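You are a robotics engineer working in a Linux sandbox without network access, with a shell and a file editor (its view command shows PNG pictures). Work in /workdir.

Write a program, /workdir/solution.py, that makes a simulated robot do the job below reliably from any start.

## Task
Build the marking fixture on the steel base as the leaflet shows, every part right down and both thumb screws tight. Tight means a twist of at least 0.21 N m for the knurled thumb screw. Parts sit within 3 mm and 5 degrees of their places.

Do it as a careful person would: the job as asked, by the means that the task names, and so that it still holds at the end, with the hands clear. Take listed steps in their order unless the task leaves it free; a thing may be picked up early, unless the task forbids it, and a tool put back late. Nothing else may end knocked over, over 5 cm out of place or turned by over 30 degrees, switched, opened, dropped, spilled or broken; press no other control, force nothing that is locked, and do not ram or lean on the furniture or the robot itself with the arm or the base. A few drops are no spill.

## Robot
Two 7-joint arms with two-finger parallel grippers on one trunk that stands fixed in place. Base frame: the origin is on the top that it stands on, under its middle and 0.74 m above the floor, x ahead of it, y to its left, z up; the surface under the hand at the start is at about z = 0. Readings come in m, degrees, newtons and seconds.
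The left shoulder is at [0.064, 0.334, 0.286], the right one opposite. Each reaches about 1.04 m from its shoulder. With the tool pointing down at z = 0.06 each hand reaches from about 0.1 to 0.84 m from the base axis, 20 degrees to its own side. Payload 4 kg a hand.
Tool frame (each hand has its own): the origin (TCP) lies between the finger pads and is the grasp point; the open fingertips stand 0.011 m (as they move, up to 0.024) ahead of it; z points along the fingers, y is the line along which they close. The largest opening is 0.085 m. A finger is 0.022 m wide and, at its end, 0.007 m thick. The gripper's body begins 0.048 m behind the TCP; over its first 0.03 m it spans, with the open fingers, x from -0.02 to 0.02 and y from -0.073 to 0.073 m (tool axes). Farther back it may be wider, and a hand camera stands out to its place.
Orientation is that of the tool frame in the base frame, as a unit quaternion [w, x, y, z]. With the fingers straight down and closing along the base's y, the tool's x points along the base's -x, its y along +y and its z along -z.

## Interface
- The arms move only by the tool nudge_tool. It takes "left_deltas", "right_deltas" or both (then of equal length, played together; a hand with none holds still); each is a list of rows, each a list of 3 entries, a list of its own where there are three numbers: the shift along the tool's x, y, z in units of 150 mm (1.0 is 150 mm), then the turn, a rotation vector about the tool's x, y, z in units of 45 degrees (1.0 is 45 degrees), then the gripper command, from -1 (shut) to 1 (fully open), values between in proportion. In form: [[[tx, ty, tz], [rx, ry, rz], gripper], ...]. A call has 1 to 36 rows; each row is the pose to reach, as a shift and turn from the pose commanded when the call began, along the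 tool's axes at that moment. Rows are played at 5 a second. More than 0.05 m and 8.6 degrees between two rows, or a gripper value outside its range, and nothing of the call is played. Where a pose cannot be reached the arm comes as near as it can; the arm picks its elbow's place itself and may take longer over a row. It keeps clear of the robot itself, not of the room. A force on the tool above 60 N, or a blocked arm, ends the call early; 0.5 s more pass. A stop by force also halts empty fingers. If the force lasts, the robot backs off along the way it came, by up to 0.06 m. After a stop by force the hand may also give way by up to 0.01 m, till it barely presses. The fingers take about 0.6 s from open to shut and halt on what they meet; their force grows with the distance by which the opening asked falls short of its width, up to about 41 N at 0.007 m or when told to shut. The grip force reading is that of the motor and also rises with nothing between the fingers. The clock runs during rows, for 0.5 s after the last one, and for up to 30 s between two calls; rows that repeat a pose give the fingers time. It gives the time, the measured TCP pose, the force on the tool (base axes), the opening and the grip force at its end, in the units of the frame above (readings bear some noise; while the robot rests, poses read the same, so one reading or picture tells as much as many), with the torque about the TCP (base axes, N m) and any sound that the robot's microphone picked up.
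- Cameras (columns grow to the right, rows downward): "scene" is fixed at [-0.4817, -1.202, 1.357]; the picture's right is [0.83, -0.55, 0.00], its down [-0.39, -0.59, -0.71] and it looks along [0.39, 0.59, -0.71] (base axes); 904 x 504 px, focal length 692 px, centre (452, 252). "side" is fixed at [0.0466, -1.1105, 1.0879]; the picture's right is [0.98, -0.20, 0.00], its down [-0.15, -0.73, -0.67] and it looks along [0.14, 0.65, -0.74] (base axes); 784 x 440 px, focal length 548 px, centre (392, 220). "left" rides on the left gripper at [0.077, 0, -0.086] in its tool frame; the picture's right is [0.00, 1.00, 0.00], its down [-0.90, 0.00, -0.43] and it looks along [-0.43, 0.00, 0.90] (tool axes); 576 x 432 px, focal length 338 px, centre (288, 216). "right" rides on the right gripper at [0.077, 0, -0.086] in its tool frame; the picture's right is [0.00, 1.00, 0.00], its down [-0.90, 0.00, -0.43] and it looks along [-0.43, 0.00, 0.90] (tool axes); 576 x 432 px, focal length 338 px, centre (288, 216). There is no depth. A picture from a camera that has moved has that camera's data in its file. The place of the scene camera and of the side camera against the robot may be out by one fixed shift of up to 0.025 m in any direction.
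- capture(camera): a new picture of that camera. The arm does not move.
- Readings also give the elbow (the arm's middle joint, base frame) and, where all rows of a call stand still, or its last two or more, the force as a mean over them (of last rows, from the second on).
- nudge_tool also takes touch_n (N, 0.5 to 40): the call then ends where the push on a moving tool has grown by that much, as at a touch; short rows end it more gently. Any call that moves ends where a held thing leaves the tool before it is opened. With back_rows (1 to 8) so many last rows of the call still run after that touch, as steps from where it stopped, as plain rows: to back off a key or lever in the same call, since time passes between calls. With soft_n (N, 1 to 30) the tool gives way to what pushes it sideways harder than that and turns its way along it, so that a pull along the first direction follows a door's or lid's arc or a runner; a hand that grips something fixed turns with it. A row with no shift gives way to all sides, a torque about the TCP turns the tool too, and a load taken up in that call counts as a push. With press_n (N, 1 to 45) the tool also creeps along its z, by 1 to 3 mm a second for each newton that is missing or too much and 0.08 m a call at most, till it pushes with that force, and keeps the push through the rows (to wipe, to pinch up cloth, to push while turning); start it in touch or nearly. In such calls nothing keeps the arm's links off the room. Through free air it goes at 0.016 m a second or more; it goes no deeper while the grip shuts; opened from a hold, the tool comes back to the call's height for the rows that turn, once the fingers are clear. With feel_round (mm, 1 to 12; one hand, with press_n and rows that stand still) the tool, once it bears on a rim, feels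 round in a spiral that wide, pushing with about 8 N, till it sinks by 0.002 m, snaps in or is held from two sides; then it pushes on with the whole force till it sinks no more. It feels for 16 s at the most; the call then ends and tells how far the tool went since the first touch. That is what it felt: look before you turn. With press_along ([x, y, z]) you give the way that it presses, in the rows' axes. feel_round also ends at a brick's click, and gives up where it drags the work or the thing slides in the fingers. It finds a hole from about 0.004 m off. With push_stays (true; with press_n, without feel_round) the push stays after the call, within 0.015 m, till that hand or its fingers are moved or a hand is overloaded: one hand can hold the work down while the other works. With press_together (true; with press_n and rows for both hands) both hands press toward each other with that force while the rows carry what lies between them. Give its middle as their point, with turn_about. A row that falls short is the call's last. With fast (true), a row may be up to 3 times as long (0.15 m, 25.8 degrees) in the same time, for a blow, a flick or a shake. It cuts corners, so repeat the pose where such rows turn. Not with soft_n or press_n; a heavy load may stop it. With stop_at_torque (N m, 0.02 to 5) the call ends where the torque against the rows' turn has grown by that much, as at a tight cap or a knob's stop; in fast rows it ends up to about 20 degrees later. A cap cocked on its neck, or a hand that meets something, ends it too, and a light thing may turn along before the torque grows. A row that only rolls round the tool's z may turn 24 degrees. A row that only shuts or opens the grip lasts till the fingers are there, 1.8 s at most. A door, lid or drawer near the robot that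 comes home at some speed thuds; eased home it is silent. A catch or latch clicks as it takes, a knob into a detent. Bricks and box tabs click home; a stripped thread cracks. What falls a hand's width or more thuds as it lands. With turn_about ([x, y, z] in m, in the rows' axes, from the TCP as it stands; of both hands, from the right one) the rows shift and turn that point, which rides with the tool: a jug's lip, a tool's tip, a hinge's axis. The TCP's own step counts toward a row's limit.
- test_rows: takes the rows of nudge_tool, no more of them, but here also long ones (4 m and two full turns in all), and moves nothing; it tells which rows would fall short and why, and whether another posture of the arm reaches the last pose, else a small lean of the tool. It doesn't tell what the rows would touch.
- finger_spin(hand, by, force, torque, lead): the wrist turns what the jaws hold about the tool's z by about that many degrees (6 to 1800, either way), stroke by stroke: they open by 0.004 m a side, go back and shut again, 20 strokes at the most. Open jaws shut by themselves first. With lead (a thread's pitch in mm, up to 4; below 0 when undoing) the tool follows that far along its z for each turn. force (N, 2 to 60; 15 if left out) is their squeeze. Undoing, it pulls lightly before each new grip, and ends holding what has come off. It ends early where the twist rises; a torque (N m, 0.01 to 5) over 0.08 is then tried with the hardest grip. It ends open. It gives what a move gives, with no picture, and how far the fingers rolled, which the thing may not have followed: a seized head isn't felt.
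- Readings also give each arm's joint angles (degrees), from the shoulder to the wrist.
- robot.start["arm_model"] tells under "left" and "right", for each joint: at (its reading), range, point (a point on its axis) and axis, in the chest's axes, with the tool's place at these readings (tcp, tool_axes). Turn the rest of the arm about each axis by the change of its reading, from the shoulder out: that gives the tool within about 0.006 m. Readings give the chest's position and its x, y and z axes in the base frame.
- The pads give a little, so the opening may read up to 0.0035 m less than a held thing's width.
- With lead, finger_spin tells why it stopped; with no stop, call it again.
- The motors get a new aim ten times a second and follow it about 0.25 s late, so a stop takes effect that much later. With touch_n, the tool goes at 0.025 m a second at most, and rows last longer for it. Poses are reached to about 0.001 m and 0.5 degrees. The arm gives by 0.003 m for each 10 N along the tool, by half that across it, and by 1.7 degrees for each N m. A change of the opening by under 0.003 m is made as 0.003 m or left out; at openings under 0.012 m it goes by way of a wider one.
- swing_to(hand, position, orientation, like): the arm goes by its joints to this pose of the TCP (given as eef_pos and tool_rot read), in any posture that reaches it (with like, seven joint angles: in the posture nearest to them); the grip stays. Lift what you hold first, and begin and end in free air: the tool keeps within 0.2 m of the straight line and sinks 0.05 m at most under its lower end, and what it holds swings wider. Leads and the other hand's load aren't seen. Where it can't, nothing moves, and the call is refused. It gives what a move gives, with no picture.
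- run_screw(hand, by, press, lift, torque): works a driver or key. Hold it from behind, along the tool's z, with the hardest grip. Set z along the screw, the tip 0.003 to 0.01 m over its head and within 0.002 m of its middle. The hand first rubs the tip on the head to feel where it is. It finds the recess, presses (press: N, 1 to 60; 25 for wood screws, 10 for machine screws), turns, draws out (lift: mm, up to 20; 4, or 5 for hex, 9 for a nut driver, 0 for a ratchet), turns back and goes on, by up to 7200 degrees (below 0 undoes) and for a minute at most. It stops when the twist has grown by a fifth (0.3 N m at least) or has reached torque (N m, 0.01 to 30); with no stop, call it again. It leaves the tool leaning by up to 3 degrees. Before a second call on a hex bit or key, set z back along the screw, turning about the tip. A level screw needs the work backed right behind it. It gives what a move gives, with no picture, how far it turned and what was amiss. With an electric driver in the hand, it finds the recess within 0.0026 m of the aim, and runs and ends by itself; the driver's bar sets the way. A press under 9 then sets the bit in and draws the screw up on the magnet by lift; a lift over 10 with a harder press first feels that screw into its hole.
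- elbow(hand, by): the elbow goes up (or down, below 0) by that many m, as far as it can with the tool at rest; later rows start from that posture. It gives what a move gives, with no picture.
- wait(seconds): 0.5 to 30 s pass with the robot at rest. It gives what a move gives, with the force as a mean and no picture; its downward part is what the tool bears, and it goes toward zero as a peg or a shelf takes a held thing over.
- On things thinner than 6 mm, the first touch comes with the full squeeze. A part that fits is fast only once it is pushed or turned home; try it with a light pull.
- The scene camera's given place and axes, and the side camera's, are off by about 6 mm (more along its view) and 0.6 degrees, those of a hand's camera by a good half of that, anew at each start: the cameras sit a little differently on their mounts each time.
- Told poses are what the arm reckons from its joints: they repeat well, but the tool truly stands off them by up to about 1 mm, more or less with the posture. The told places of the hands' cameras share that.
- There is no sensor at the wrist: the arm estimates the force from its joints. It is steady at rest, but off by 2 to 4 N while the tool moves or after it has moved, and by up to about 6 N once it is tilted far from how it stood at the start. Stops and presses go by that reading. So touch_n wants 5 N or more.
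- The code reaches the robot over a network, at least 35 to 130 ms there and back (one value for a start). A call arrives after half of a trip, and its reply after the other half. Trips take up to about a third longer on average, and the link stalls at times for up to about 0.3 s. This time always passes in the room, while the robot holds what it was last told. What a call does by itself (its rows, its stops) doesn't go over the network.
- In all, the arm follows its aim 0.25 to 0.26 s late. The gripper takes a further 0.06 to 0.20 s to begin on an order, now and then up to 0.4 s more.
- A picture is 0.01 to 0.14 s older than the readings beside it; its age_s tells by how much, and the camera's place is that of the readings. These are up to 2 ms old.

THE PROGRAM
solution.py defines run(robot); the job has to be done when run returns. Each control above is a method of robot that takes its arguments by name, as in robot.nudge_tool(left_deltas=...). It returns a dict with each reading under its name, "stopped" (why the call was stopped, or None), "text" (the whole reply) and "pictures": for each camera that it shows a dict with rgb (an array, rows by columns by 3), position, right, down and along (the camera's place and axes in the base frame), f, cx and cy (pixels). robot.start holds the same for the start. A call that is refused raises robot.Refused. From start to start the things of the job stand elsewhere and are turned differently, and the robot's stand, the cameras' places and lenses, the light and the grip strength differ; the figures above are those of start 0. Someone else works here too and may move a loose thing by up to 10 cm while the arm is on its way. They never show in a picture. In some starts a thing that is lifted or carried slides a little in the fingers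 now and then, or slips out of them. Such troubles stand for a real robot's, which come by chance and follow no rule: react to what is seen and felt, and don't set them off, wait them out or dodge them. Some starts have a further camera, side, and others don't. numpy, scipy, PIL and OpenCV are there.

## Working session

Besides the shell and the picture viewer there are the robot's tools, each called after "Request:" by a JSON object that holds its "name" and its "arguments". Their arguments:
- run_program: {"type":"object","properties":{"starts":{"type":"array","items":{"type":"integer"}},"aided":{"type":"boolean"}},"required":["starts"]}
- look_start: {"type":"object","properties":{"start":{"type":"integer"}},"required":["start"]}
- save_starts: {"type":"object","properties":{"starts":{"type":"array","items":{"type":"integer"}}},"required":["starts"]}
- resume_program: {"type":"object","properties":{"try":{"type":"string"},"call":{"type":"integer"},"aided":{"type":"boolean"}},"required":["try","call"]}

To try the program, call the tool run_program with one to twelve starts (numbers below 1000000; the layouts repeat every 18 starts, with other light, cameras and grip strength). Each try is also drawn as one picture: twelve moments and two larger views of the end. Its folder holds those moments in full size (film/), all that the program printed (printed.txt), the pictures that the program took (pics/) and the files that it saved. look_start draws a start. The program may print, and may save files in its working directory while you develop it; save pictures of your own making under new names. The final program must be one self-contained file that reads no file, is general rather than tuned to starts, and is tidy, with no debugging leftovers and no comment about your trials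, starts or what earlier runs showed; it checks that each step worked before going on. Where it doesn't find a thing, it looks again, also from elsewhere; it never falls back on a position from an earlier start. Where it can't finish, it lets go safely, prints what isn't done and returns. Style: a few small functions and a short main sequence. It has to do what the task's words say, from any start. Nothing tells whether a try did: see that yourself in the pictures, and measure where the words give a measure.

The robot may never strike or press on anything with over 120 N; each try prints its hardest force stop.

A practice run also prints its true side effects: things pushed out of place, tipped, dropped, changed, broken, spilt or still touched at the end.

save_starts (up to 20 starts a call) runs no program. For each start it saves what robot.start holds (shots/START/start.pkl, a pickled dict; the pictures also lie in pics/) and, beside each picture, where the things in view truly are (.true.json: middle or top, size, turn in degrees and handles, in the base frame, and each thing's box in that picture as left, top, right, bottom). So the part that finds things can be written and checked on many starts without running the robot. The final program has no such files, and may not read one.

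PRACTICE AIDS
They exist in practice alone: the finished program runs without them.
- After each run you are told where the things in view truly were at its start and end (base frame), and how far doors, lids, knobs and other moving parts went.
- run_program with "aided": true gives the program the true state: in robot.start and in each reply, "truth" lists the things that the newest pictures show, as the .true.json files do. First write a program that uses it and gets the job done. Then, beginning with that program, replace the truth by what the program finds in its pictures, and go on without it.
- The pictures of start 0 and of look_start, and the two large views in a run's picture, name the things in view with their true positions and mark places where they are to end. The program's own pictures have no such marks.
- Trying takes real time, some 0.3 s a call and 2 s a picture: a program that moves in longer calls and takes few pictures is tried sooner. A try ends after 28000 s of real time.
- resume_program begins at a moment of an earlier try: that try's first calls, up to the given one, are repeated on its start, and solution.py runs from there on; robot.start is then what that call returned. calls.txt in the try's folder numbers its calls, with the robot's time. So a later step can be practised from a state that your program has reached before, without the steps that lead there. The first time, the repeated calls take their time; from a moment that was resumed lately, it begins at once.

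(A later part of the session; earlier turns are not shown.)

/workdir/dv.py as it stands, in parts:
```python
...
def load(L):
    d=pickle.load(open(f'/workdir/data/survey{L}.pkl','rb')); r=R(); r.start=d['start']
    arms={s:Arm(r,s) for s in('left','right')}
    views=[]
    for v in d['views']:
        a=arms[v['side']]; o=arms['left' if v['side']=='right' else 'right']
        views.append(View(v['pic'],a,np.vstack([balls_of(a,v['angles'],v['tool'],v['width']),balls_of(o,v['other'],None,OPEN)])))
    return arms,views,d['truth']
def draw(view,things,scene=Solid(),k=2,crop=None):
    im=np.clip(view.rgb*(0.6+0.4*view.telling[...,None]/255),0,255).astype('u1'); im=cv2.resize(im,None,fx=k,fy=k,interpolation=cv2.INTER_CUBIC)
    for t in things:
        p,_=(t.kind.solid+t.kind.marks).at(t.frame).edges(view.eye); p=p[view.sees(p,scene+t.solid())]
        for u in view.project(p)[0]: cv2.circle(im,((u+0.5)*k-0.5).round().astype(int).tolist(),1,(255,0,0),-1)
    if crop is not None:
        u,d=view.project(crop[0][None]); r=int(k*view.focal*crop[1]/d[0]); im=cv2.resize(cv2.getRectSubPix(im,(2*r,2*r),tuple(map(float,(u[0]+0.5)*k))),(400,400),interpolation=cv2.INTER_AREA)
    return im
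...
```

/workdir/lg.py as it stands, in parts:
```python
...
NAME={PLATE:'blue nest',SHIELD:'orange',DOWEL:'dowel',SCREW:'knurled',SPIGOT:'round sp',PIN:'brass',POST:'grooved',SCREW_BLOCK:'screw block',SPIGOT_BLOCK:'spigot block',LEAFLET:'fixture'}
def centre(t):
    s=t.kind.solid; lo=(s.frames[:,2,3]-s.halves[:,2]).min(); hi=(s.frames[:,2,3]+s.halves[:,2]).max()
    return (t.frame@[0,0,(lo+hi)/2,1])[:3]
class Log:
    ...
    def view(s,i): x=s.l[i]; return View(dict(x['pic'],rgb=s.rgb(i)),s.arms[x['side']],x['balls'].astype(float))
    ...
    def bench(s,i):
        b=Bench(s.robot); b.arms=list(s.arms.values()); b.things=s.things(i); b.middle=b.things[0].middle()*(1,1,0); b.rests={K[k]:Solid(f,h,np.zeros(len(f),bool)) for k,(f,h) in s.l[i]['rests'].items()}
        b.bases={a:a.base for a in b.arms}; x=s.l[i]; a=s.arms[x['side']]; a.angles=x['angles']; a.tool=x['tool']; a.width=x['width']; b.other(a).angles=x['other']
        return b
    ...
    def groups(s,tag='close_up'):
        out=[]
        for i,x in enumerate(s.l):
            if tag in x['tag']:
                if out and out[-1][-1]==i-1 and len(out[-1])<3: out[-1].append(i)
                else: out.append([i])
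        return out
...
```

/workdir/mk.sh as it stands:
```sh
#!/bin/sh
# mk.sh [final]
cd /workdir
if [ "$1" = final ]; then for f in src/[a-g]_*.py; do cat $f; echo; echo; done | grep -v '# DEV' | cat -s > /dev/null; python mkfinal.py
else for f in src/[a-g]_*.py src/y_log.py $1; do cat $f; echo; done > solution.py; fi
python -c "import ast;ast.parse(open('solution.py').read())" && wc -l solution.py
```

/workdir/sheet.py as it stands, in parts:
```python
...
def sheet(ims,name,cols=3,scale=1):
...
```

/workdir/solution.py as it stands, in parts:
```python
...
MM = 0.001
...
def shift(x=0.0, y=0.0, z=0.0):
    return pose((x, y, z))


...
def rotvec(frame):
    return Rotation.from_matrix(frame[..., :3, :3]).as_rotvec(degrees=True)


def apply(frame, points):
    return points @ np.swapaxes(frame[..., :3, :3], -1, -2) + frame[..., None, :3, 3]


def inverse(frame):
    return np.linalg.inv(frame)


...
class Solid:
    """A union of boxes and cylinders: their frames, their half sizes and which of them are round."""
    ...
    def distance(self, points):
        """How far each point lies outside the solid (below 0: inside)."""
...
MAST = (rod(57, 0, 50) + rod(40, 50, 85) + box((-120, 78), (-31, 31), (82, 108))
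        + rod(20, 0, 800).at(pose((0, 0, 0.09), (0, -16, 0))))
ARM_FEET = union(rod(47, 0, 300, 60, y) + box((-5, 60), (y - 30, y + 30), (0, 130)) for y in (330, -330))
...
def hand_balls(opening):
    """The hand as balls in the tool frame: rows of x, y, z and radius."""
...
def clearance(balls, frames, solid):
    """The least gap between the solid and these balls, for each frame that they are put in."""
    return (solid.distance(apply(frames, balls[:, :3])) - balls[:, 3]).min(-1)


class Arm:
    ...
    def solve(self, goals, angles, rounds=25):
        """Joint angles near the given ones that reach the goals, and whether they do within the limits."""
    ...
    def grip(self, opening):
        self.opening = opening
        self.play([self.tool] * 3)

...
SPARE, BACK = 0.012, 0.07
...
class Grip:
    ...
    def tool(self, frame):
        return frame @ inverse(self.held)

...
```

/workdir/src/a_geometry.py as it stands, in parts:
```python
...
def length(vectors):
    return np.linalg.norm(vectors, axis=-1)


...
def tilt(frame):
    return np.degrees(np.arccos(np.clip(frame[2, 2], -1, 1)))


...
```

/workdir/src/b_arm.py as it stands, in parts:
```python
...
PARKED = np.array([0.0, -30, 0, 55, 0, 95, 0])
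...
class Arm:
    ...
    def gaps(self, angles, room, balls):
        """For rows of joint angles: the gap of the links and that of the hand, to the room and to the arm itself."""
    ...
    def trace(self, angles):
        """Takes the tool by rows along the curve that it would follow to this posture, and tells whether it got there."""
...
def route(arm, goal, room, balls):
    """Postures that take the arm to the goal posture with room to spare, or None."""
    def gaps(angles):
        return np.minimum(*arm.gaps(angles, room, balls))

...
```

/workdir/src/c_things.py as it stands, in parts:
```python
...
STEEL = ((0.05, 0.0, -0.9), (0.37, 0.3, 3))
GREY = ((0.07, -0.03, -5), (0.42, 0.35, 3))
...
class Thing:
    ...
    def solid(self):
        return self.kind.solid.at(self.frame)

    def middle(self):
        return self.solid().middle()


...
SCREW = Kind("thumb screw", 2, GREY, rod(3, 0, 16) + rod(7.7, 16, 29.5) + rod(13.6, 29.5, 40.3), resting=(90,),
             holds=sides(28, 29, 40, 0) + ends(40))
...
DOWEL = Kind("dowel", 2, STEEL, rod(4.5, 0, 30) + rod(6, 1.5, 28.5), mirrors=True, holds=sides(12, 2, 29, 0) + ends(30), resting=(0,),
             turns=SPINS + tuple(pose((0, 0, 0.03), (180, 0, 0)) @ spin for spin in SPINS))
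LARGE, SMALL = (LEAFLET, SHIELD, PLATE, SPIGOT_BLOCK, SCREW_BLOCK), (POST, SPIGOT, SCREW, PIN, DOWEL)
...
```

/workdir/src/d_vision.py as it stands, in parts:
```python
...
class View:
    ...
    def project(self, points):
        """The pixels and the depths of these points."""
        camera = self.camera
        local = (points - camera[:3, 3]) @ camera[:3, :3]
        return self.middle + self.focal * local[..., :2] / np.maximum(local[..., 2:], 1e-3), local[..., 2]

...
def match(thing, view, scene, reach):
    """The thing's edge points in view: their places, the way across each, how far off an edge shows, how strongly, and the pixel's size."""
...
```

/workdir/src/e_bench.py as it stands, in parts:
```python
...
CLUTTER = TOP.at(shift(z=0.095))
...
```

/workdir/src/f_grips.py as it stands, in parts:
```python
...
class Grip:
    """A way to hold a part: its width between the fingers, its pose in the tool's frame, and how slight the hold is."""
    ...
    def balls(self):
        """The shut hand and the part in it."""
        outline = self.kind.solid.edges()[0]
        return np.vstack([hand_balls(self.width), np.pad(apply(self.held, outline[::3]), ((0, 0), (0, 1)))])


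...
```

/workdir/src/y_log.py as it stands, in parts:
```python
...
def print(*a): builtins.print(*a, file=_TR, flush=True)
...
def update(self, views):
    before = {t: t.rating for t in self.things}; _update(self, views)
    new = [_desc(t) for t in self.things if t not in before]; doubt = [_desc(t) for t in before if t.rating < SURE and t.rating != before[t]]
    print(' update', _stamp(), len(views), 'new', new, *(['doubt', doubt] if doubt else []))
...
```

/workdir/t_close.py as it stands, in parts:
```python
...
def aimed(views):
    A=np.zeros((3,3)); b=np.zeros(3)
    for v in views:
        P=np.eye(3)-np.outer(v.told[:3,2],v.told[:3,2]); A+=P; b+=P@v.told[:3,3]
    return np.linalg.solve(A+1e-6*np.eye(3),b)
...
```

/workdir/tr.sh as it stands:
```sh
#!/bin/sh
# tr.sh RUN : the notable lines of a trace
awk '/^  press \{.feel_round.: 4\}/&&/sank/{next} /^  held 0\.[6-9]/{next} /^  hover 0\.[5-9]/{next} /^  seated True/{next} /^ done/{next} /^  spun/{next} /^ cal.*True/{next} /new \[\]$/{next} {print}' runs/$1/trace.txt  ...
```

View /workdir/v/t.png

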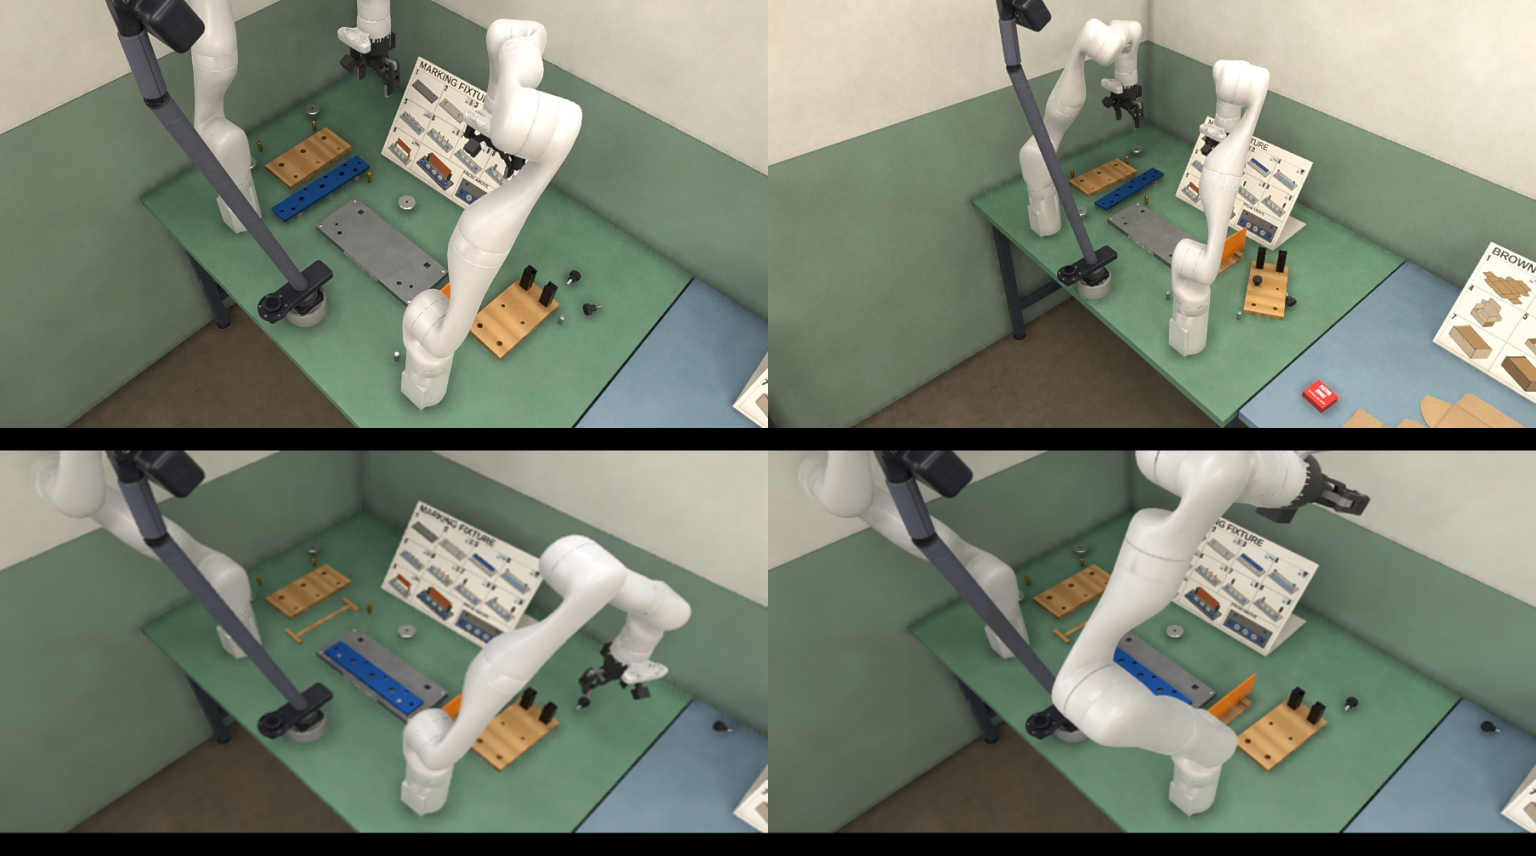

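```bash
cd /workdir && ./tr.sh 024_start47 170 | grep -v "^  press\|^  seated\|^  held\|^  hover 0.[4-9]" | sed -n '3,60p' | cut -c1-150
```

```text
 update [t232 v25] 3 new [dowel [ 142 -341   15] t180 h180 r0.67]
 part dowel [ 142 -341   15] t180 h180 r0.67 err [ 0.1 -0.1 -0. ] true t0 y-116.0
 move [t232 v25] direct C2.20 right g1.06 c0.71/0.44 lean45/45
dowel: something is in the hands way
 update [t297 v29] 3 new [dowel [ 142 -341   15] t0 h-0 r0.74]
 part dowel [ 142 -341   15] t0 h-0 r0.74 err [ 0.2  0.3 -0. ] true t0 y-116.0
 move [t297 v29] direct C2.19 right g1.06 c0.68/0.45 lean45/45
dowel: something is in the hands way
 update [t351 v33] 3 new [dowel [ 431 -251   15] t0 h-2 r0.79]
 part dowel [ 431 -251   15] t0 h-2 r0.79 err [-0.3 -0.2  0. ] true t0 y126.0
 move [t351 v33] direct C0.78 right g0.77 c0.00/0.00 lean0/0
   STOP rise stopped in row 6 (right hand): the held thing left the tool; the commanded pose is now the measured one
   SOUND [heard: thud]
dowel: the dowel is not in the hand
  LOST at [ 0.429 -0.252  0.115] from [ 0.43  -0.251  0.   ] 0.0
 lead dowel [ 429 -252   15] t0 h0 r0.00
 update [t402 v37] 3 new [dowel [ 413 -254    6] t90 h96 r0.64]
 update [t438 v40] 3 new [dowel [ 413 -253    6] t90 h97 r0.66]
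 part dowel [ 413 -253    6] t90 h97 r0.66 err [-0.   0.6  0. ] true t90 y97.0
 move [t438 v40] ASIDE C0.69 right g0.44 c0.13/0.13 lean0/0
 update [t510 v44] 3 new [dowel [ 142 -340   15] t0 h-0 r0.71]
 part dowel [ 142 -340   15] t0 h-0 r0.71 err [ 0.1  0.7 -0. ] true t0 y-116.0
 move [t510 v44] direct C2.20 right g1.06 c0.69/0.44 lean45/45
dowel: something is in the hands way
 update [t568 v48] 3 new [dowel [ 142 -340   15] t180 h-180 r0.72]
 part dowel [ 142 -340   15] t180 h-180 r0.72 err [0.3 0.6 0. ] true t0 y-116.0
 move [t568 v48] direct C2.21 right g1.06 c0.71/0.44 lean45/45
dowel: something is in the hands way
 lead dowel [ 705 -176   41] t180 h-180 r0.54
 lead dowel [ 352 -363   21] t0 h-0 r0.48
 update [t654 v55] 3 new [] doubt [dowel [ 141 -340   15] t0 h105 r0.35]
 lead dowel [ 141 -340   15] t0 h105 r0.35
 update [t674 v57] 2 new [dowel [ 142 -341   15] t180 h180 r0.69]
 lead dowel [ 387 -345   19] t30 h-122 r0.46
 update [t718 v62] 2 new [dowel [ 141 -342   15] t0 h-0 r0.72]
 part dowel [ 141 -342   15] t0 h-0 r0.72 err [-0.7 -0.9  0. ] true t0 y-116.0
 move [t718 v62] direct C2.18 right g1.06 c0.68/0.44 lean45/45
dowel: something is in the hands way
 lead dowel [   8 -219   15] t0 h-0 r0.44
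 update [t780 v66] 3 new [dowel [ 145 -355   15] t40 h112 r0.65]
 lead dowel [ 154 -120   14] t40 h-75 r0.43
 lead dowel [ 172 -287   15] t144 h-21 r0.42
 update [t848 v72] 3 new [dowel [ 141 -342   15] t0 h-0 r0.81] doubt [dowel [ 145 -355   15] t40 h112 r0.17]
 lead dowel [ 256 -365    7] t90 h-92 r0.42
   REFUSED True [-74. -42. -16. 104.   0. 112.  30.] [-160.  -44.    6.  127.   -7.   92.   43.]
   REFUSED False [-116.  -43.   -5.  115.   -3.  102.   36.] [-160.  -44.    6.  127.   -7.   92.   43.]
 update [t945 v87] 12 new [spigot [561 251  11] t0 h-128 r0.57, dowel [ 230 -642    6] t90 h-125 r0.73] doubt [spigot [561 251  11] t0 h-4 r0.54, pin 
 update [t986 v90] 3 new [dowel [ 231 -642    6] t90 h-117 r0.65]
 part dowel [ 231 -642    6] t90 h-117 r0.65 err [0.2 0.2 0. ] true t90 y51.0
 move [t986 v90] ASIDE C2.66 right g1.53 c0.45/0.68 lean30/60
 update [t1054 v94] 3 new [dowel [ 231 -641   15] t180 h180 r0.81]
 part dowel [ 231 -641   15] t180 h180 r0.81 err [0.4 0.6 9. ] true t90 y51.0
 move [t1054 v94] direct C0.78 right g0.77 c0.00/0.01 lean0/0
STEP dowel (-42, -108) [t1117 v98]
 update [t1143 v101] 3 new [dowel [ 141 -341   15] t180 h180 r0.72]
 part dowel [ 141 -341   15] t180 h180 r0.72 err [-0.8 -0.4  0. ] true t0 y-116.0
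 move [t1143 v101] direct C2.18 right g1.06 c0.69/0.43 lean45/45
dowel: something is in the hands way
```

```bash
cd /workdir && export OMP_NUM_THREADS=1; python - <<'E'
from lg import *
L=Log('024_start52'); p=np.array([0.171,-0.298,0.006]); ims=[]
for g in ([41,42,43,44],[49,50,51],[120,121,122]):
    b=L.bench(g[0]); b.things=[t for t in b.things if t.kind is not DOWEL or t.mounted]; views=[L.view(i) for i in g]; b.update(views)
    ts=[t for t in b.things+b.leads if t.kind is DOWEL and not t.mounted]
    print(g,[(centre(t).round(3),round(tilt(t.frame)),round(t.rating,2),t.dbg) for t in ts])
    for v in views[:3]:
        ims.append(cv2.resize(draw(v,ts[:1],crop=(p,0.035)),(250,250)))
        u,d=v.project(p[None]); k=int(v.focal*0.035/d[0]); ims.append(cv2.resize(cv2.getRectSubPix(np.dstack([v.masks[STEEL],v.masks[GREY],~v.telling]),(2*k,2*k),tuple(map(float,u[0]))),(250,250),interpolation=0))
sheet(ims,'t',6)
b=L.bench(141); arm=b.arms[1]; arm.angles=np.array([-45.,24,-36,118,36,32,135]); goal=np.array([142.,71,57,99,24,52,-122]); x=L.l[142]['extra']; gr=Grip(SCREW,x['width'],x['held'])
b.things=[t for t in b.things if t.kind is not SCREW]
room=b.room()+CLUTTER+b.arms[0].solid(PARKED); print(arm.limits.T, arm.gaps(goal[None],room,gr.balls()))
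print(np.array(arm.gaps(np.linspace(arm.angles,goal,20),room,gr.balls())).round(3))
for k in range(3): t=time.time(); print(route(arm,goal,room,gr.balls()),time.time()-t)
E
```

```text
[41, 42, 43, 44] [(array([ 0.172, -0.298,  0.006]), 90, np.float64(0.65), (0.51, 0.9, 0.0)), (array([ 0.123, -0.489,  0.012]), 59, np.float64(0.32), (0.1, 0.64, 0.0))]
[49, 50, 51] [(array([ 0.169, -0.3  ,  0.006]), 90, np.float64(0.61), (0.57, 0.74, 0.0))]
[120, 121, 122] [(array([ 0.171, -0.298,  0.006]), 90, np.float64(0.55), (0.48, 0.73, 0.0)), (array([ 0.087, -0.471,  0.015]), 180, np.float64(0.34), (0.06, 0.62, 0.0))]
[[-175. -126. -175.    2. -175. -117. -175.]
 [ 175.  126.  175.  145.  175.  117.  175.]] (array([0.0362]), array([0.0217]))
[[ 0.131  0.127  0.109  0.09   0.072  0.056  0.04   0.026  0.014  0.004 -0.003 -0.008 -0.01  -0.009 -0.005  0.001 -0.043 -0.045 -0.003  0.036]
 [ 0.021  0.001 -0.019 -0.038 -0.055 -0.071 -0.084 -0.095 -0.1   -0.1   -0.1   -0.1   -0.1   -0.094 -0.082 -0.067 -0.049 -0.03  -0.007  0.022]]
None 5.101170301437378
None 5.1993772983551025
None 5.166402101516724
```

View /workdir/v/t.png

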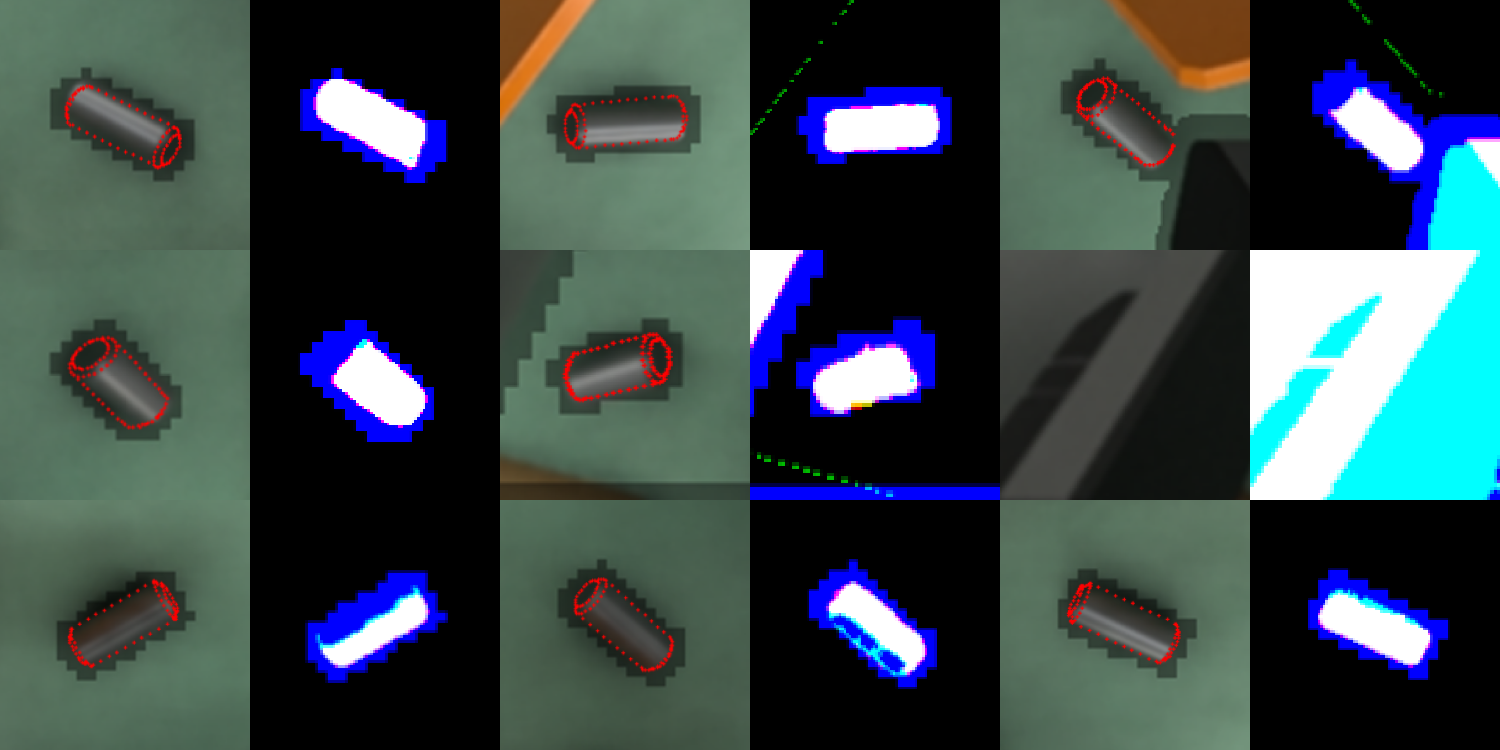

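```bash
cd /workdir && cat > t_stat.py <<'E'
"""ratings of true and phantom matches in logged close-ups: t_stat.py OUT RUNS"""
from t_close import *
import re
def updates(L):
    out=[]; lead=False
    for line in open(L.dir+'/trace.txt'):
        if line.startswith(' lead'): lead=line.split()[1]
        m=re.match(r' update \[t\d+ v(\d+) cpu\d+\] (\d+)',line)
        if m:
            v,n=map(int,m.groups())
            if 1<n<6: out.append((list(range(v-n,v)),lead,'t90' in line or lead))
            lead=False
    return out
if __name__=='__main__':
  rows=[]
  for run in sys.argv[2:]:
    L=Log(run); us=[u for u in updates(L) if u[2] and u[0][-1]<330]
    for g,lead,_ in us[::max(1,len(us)//16)]:
        try: views=[L.view(i) for i in g]
        except Exception: continue
        b=L.bench(g[0]); p=aimed(views); b.things=[t for t in b.things if t.mounted or t.kind not in SMALL or length(t.middle()-p)>0.015]
        before=list(b.things); b.update(views)
        truth=[x for i in g for x in L.l[i]['truth'] or [] if 'centre' in x]
        for t in [t for t in b.things if t not in before]+b.leads:
            if t.kind in SMALL:
                tr=[y for y in truth if y['name'].startswith(NAME[t.kind])]; k=min(tr,key=lambda k:length(centre(t)-k['centre'])) if tr else None
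                e=length(centre(t)-k['centre']) if k else 1; dt=min(abs(tilt(t.frame)-k['tilt']),abs(180-tilt(t.frame)-k['tilt']) if t.kind is DOWEL else 999) if k else 0
                rows.append(dict(run=run,g=g,kind=t.kind.name[-5:],r=t.rating,dbg=t.dbg,e=e,dt=dt,tilt=tilt(t.frame),off=length(t.middle()-p),c=centre(t)))
    pickle.dump(rows,open(sys.argv[1],'wb'))
E
cat > t_stat2.py <<'E'
import pickle,sys,numpy as np
rows=[r for f in sys.argv[1:] for r in pickle.load(open(f,'rb'))]
for kind in sorted({r['kind'] for r in rows}):
    for name,sel in (('good',lambda r:r['e']<0.004 and r['dt']<10),('poor',lambda r:r['e']<0.025 and not(r['e']<0.004 and r['dt']<10)),('phantom',lambda r:r['e']>=0.025)):
        for near in (True,False):
            rs=sorted(r['r'] for r in rows if r['kind']==kind and sel(r) and (r['off']<0.03)==near)
            if rs: print(kind,name,'aimed' if near else 'aside',len(rs),' '.join(f'{x*100:.0f}' for x in (rs[:14] if name=='good' else rs[::-1][:14])))
E
export OMP_NUM_THREADS=1; (timeout 570 python t_stat.py v/s1.pkl 024_start52 024_start53 021_start14 022_start27 024_start38 024_start40 > v/o1.txt 2>&1 & timeout 570 python t_stat.py v/s2.pkl 024_start47 022_start30 022_start24 024_start45 024_start37 024_start46 024_start43 > v/o2.txt 2>&1; wait); cat v/o1.txt v/o2.txt | tail; python t_stat2.py v/s1.pkl v/s2.pkl
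```

```text
 post good aimed 17 58 61 62 62 66 66 69 69 70 71 72 74 74 75
 post good aside 7 66 73 75 76 78 81 82
 post poor aimed 1 39
 post phantom aside 7 42 39 38 37 35 35 34
dowel good aimed 12 55 56 64 65 66 66 67 70 72 73 84 88
dowel good aside 2 61 80
dowel poor aimed 1 40
dowel poor aside 4 61 56 55 50
dowel phantom aside 57 57 47 47 45 44 44 44 43 43 42 41 41 41 41
pigot good aimed 9 50 66 70 71 74 81 85 85 89
pigot good aside 6 61 74 77 79 80 83
pigot phantom aimed 1 32
pigot phantom aside 9 44 42 41 41 40 36 34 33 32
s pin good aimed 7 66 69 69 70 72 72 76
s pin good aside 1 76
s pin poor aside 1 53
s pin phantom aside 2 54 41
screw good aimed 34 61 65 65 66 66 68 69 69 69 70 71 71 71 71
screw good aside 6 68 71 73 74 80 80
screw poor aimed 2 42 33
screw poor aside 6 53 48 43 42 41 36
screw phantom aside 23 53 51 50 47 45 44 43 42 41 41 41 40 40 40
```

```bash
cd /workdir && ./tr.sh 024_start47 170 | grep -v "^  press\|^  seated\|^  held\|^  hover 0.[4-9]\|^ lead\|^ update" | sed -n '40,75p' | cut -c1-150; python - <<'E'
from lg import *
L=Log('024_start47')
for i in (41,91): x=L.l[i]['extra']; print(i,x['pick'][:3,3],x['place'][:3,3],round(tilt(x['place'])))
for i in range(41,100):
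    for t in L.l[i]['truth'] or []:
        if t['name'].startswith('dowel') and abs(t['centre'][0]-0.142)>0.01: print(i,t['centre'],t['tilt'],t['yaw'],end='; ')
E
```

```text
dowel: something is in the hands way
 part dowel [ 142 -340   15] t180 h-180 r0.71 err [0.3 0.6 0. ] true t0 y-116.0
 move [t1328 v114] direct C2.16 right g1.06 c0.67/0.43 lean45/45
dowel: something is in the hands way
 part dowel [ 142 -342   15] t180 h-180 r0.71 err [-0.4 -0.8  0. ] true t0 y-116.0
 move [t1370 v117] direct C2.19 right g1.06 c0.70/0.44 lean45/45
dowel: something is in the hands way
 part dowel [ 142 -342   15] t180 h-180 r0.72 err [-0.5 -0.9  0. ] true t0 y-116.0
 move [t1416 v120] direct C2.17 right g1.06 c0.68/0.43 lean45/45
dowel: something is in the hands way
 part dowel [ 141 -341   15] t0 h0 r0.73 err [-0.7 -0.4  0. ] true t0 y-116.0
 move [t1473 v124] direct C2.17 right g1.06 c0.68/0.43 lean45/45
dowel: something is in the hands way
   REFUSED True [ -52.   17.  -61.  141.   21.   51. -113.] [ -75.  -46.  -95.  134.  -26.   64. -121.]
   REFUSED False [ -65.  -16.  -78.  137.   -4.   58. -114.] [ -75.  -46.  -95.  134.  -26.   64. -121.]
 part dowel [ 142 -341   15] t180 h-180 r0.73 err [-0.4 -0.1  0. ] true t0 y-116.0
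 move [t1513 v127] direct C2.17 right g1.06 c0.68/0.44 lean45/45
dowel: something is in the hands way
 part dowel [ 142 -341   15] t0 h0 r0.72 err [ 0.3  0.4 -0. ] true t0 y-116.0
 move [t1568 v131] direct C2.19 right g1.06 c0.69/0.44 lean45/45
dowel: something is in the hands way
 part dowel [ 142 -339   16] t171 h-62 r0.68 err [-0.4  2.3  0.5] true t0 y-116.0
 move [t1627 v135] direct C2.29 right g1.06 c0.76/0.47 lean54/45
   REFUSED True [-88.  46. -51. 129.   8.  69. 143.] [  5.  23.   4. 106. -11. 100. -48.]
STEP nest plate (-28, 0) [t1705 v139]
 part plate [338 168  17] t0 h91 r0.94 err [0.4 0.9 0. ] true t0 y2.0
 move [t1725 v142] direct C1.40 left g1.25 c0.02/0.14 lean0/0
STEP thumb screw (-28, 135) [t1790 v146]
 part screw [ 486 -469   14] t90 h79 r0.65 err [ 0.3  0.3 -0.4] true t90 y170.0
 move [t1827 v149] ASIDE C0.77 right g0.73 c0.03/0.01 lean0/0
 part screw [ 558 -498   14] t90 h139 r0.66 err [-0.9  0.4 -0.4] true t90 y-42.0
 move [t1898 v153] direct C1.69 right g0.74 c0.49/0.46 lean45/45
  hover 0.05 [-0.1  0.2 -0. ]
thumb screw: the thumb screw is not where it was
 part screw [ 608 -440   10] t70 h-126 r0.66 err [ 0.5 -0.1  0.4] true t70 y-7.0
 move [t1995 v160] direct C1.42 right g0.73 c0.21/0.47 lean25/45
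41 [ 0.3981 -0.255   0.006 ] [ 0.2196 -0.6322  0.006 ] 90
91 [ 0.2427 -0.6514  0.006 ] [ 0.2313 -0.6416  0.03  ] 180
41 [0.231, -0.642, 0.006] 90 51.0; 42 [0.231, -0.642, 0.006] 90 51.0; 43 [0.231, -0.642, 0.006] 90 51.0; 44 [0.231, -0.642, 0.006] 90 51.0; 45 [0.231, -0.642, 0.006] 90 51.0; 46 [0.231, -0.642, 0.006] 90 51.0; 47 [0.231, -0.642, 0.006] 90 51.0; 48 [0.231, -0.642, 0.006] 90 51.0; 49 [0.231, -0.642, 0.006] 90 51.0; 50 [0.231, -0.642, 0.006] 90 51.0; 51 [0.231, -0.642, 0.006] 90 51.0; 52 [0.231, -0.642, 0.006] 90 51.0; 53 [0.231, -0.642, 0.006] 90 51.0; 54 [0.231, -0.642, 0.006] 90 51.0; 55 [0.231, -0.642, 0.006] 90 51.0; 56 [0.231, -0.642, 0.006] 90 51.0; 57 [0.231, -0.642, 0.006] 90 51.0; 58 [0.231, -0.642, 0.006] 90 51.0; 59 [0.231, -0.642, 0.006] 90 51.0; 60 [0.231, -0.642, 0.006] 90 51.0; 61 [0.231, -0.642, 0.006] 90 51.0; 62 [0.231, -0.642, 0.006] 90 51.0; 63 [0.231, -0.642, 0.006] 90 51.0; 64 [0.231, -0.642, 0.006] 90 51.0; 65 [0.231, -0.642, 0.006] 90 51.0; 66 [0.231, -0.642, 0.006] 90 51.0; 67 [0.231, -0.642, 0.006] 90 51.0; 68 [0.231, -0.642, 0.006] 90 51.0; 69 [0.231, -0.642, 0.006] 90 51.0; 70 [0.231, -0.642, 0.006] 90 51.0; 71 [0.231, -0.642, 0.006] 90 51.0; 72 [0.231, -0.642, 0.006] 90 51.0; 73 [0.231, -0.642, 0.006] 90 51.0; 74 [0.231, -0.642, 0.006] 90 51.0; 75 [0.231, -0.642, 0.006] 90 51.0; 76 [0.231, -0.642, 0.006] 90 51.0; 77 [0.231, -0.642, 0.006] 90 51.0; 78 [0.231, -0.642, 0.006] 90 51.0; 79 [0.231, -0.642, 0.006] 90 51.0; 80 [0.231, -0.642, 0.006] 90 51.0; 81 [0.231, -0.642, 0.006] 90 51.0; 82 [0.231, -0.642, 0.006] 90 51.0; 83 [0.231, -0.642, 0.006] 90 51.0; 84 [0.231, -0.642, 0.006] 90 51.0; 85 [0.231, -0.642, 0.006] 90 51.0; 86 [0.231, -0.642, 0.006] 90 51.0; 87 [0.231, -0.642, 0.006] 90 51.0; 88 [0.231, -0.642, 0.006] 90 51.0; 89 [0.231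, -0.642, 0.006] 90 51.0; 90 [0.231, -0.642, 0.006] 90 51.0; 95 [0.201, 0.003, 0.048] 180 -140.0; 96 [0.2, 0.003, 0.018] 180 -141.0; 97 [0.2, 0.003, 0.018] 180 -141.0; 98 [0.2, 0.003, 0.018] 180 -141.0; 99 [0.2, 0.003, 0.018] 180 -141.0; 
```

```bash
cd /workdir && grep capture runs/024_start47/calls.txt | sed -n '25,27p'; cat > x7.py <<'E'
def go(b):
    x=_X; arm=b.arms[1]; grip=Grip(DOWEL,x['width'],x['held']); goal=grip.tool(x['pick']); arm.opening=0.024
    print('feet gap', clearance(hand_balls(0.024),goal,ARM_FEET), arm.angles, arm.gaps(arm.solve(goal[None],arm.angles[None])[0],Solid()+MAST,hand_balls(0.024)))
    steps=inverse(arm.tool)@np.array([arm.tool@shift(z=BACK*s/7) for s in range(1,8)])
    rows=[[(s[:3,3]/0.15).tolist(),(rotvec(s)/45).tolist(),-0.4] for s in steps]
    print(b.robot.test_rows(right_deltas=rows)['text'])
    r=arm.line(goal,5*MM,touch_n=10); print(r['text'][:700]); print((arm.tool-goal)[:3,3], arm.angles, clearance(hand_balls(0.024),arm.tool,ARM_FEET))
    hb=hand_balls(0.024); d=ARM_FEET.distance(apply(arm.tool,hb[:,:3]))-hb[:,3]; print(hb[d.argmin()], arm.gaps(arm.angles[None],Solid()+MAST,hb))
E
python mkr.py 024_start47 25 x7.py; python - <<'E'
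import pickle,base64
l=pickle.load(open('/workdir/runs/024_start47/log.pkl','rb'))
open('/workdir/solution.py','a').write(f"\n_X=pickle.loads(base64.b64decode({base64.b64encode(pickle.dumps(l[25]['extra']))!r}))\n"); print(l[25]['tag'],l[25]['t'])
E
```

```text
87 232.3 s capture
93 254.9 s capture
102 274.0 s capture
1539 solution.py
['reach_for', 'transfer', 'mount', 'mount'] 254.8
```

Request:
{"name": "resume_program", "arguments": {"try": "024_start47", "call": 93, "aided": true}}

```text
start 47: the program ran to its end; ended at 260 s after 3 calls; force stops 0; side effects: none; picture: runs/025_start47/film.png
truly, at the start (base frame, m): blue nest plate middle [0.338, 0.167, 0.017], turned 2.0 degrees; dowel pin middle [0.142, -0.341, 0.015], turned -116.0 degrees; grooved post middle [0.404, -0.479, 0.046], turned -109.0 degrees; dowel pin middle [0.431, -0.251, 0.015], turned 126.0 degrees; grooved post middle [0.384, -0.536, 0.046], turned 71.0 degrees; round spigot middle [0.04, 0.199, 0.011], turned -144.0 degrees; brass stop pin middle [0.102, 0.26, 0.019], turned -59.0 degrees; round spigot middle [0.561, 0.252, 0.011], turned -158.0 degrees; brass stop pin middle [0.362, 0.349, 0.019], turned 167.0 degrees; round spigot middle [0.375, 0.03, 0.011], turned -168.0 degrees; brass stop pin middle [0.35, 0.407, 0.019], turned -114.0 degrees; orange beam shield middle [0.301, -0.333, 0.049], turned -92.0 degrees; knurled thumb screw middle [0.471, -0.336, 0.014], turned 167.0 degrees; knurled thumb screw middle [0.486, -0.469, 0.014], turned 170.0 degrees; fixture leaflet middle [0.618, -0.157, 0.133], turned -92.0 degrees; plate rest middle [0.338, 0.167, 0.006], turned -88.0 degrees
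truly, at the end (base frame, m): blue nest plate middle [0.338, 0.167, 0.017], turned 2.0 degrees; dowel pin middle [0.142, -0.341, 0.015], turned -116.0 degrees; grooved post middle [0.404, -0.479, 0.046], turned -109.0 degrees; dowel pin middle [0.431, -0.251, 0.015], turned 126.0 degrees; grooved post middle [0.384, -0.536, 0.046], turned 71.0 degrees; round spigot middle [0.04, 0.199, 0.011], turned -144.0 degrees; brass stop pin middle [0.102, 0.26, 0.019], turned -59.0 degrees; round spigot middle [0.561, 0.252, 0.011], turned -158.0 degrees; brass stop pin middle [0.362, 0.349, 0.019], turned 167.0 degrees; round spigot middle [0.375, 0.03, 0.011], turned -168.0 degrees; brass stop pin middle [0.35, 0.407, 0.019], turned -114.0 degrees; orange beam shield middle [0.301, -0.333, 0.049], turned -92.0 degrees; knurled thumb screw middle [0.471, -0.336, 0.014], turned 167.0 degrees; knurled thumb screw middle [0.486, -0.469, 0.014], turned 170.0 degrees; shield rest middle [0.301, -0.333, 0.01], turned -92.0 degrees; screw block middle [0.318, -0.481, 0.008], turned -109.0 degrees
END [t260 v0 cpu0] [] []
```

```bash
cd /workdir && cat runs/025_start47/trace.txt | cut -c1-400; ./mk.sh
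```

```text
feet gap 0.009372685983729867 [-82.3  41.8 -28.2 130.1   3.5  54.9 -24.7] (array([0.07]), array([0.009]))
every row is in reach
time_s: 259.6
left_eef_pos: [0.2502, 0.3285, 0.7806]
left_tool_rot: [-0.002, 0.866, 0.0, 0.5]
left_contact_force: [1.1, 0.9, 0.0]
left_torque: [-0.03, 0.26, -0.07]
left_width: 0.0852
left_finger_force: 0.1
left_joint angles: [-0.6, -29.9, 0.0, 54.8, -0.3, 95.2, 0.4]
left_elbow: [-0.1501, 0.3329, 0.65]
right_eef_pos: [0.1446, -0.3548, 0.0456]
right_tool_rot: [-0.231, 0.733, -0.562, -0.306]
right_contact_force: [-0.8, 1.4, -1.0]
right_torque: [0.15, 0.06, 0.09]
right_width: 0.0236
right_finger_force: 0.1
right_joint angles: [-77.9, 50.1, -25.3, 138.2, 6.7, 38.3, -28.7]
right_elbow: [0.122, -0.645, 0.5581]
right hand out of reach, approached as far as the arm can: row 15 (row 15: the arm would 
[-0.    -0.003  0.003] [-77.9  50.1 -25.3 138.2   6.7  38.3 -28.7] 0.009681302967030202
[-0.011  0.025  0.017  0.   ] (array([0.073]), array([0.01]))
END [t260 v0 cpu0]
1539 solution.py
```

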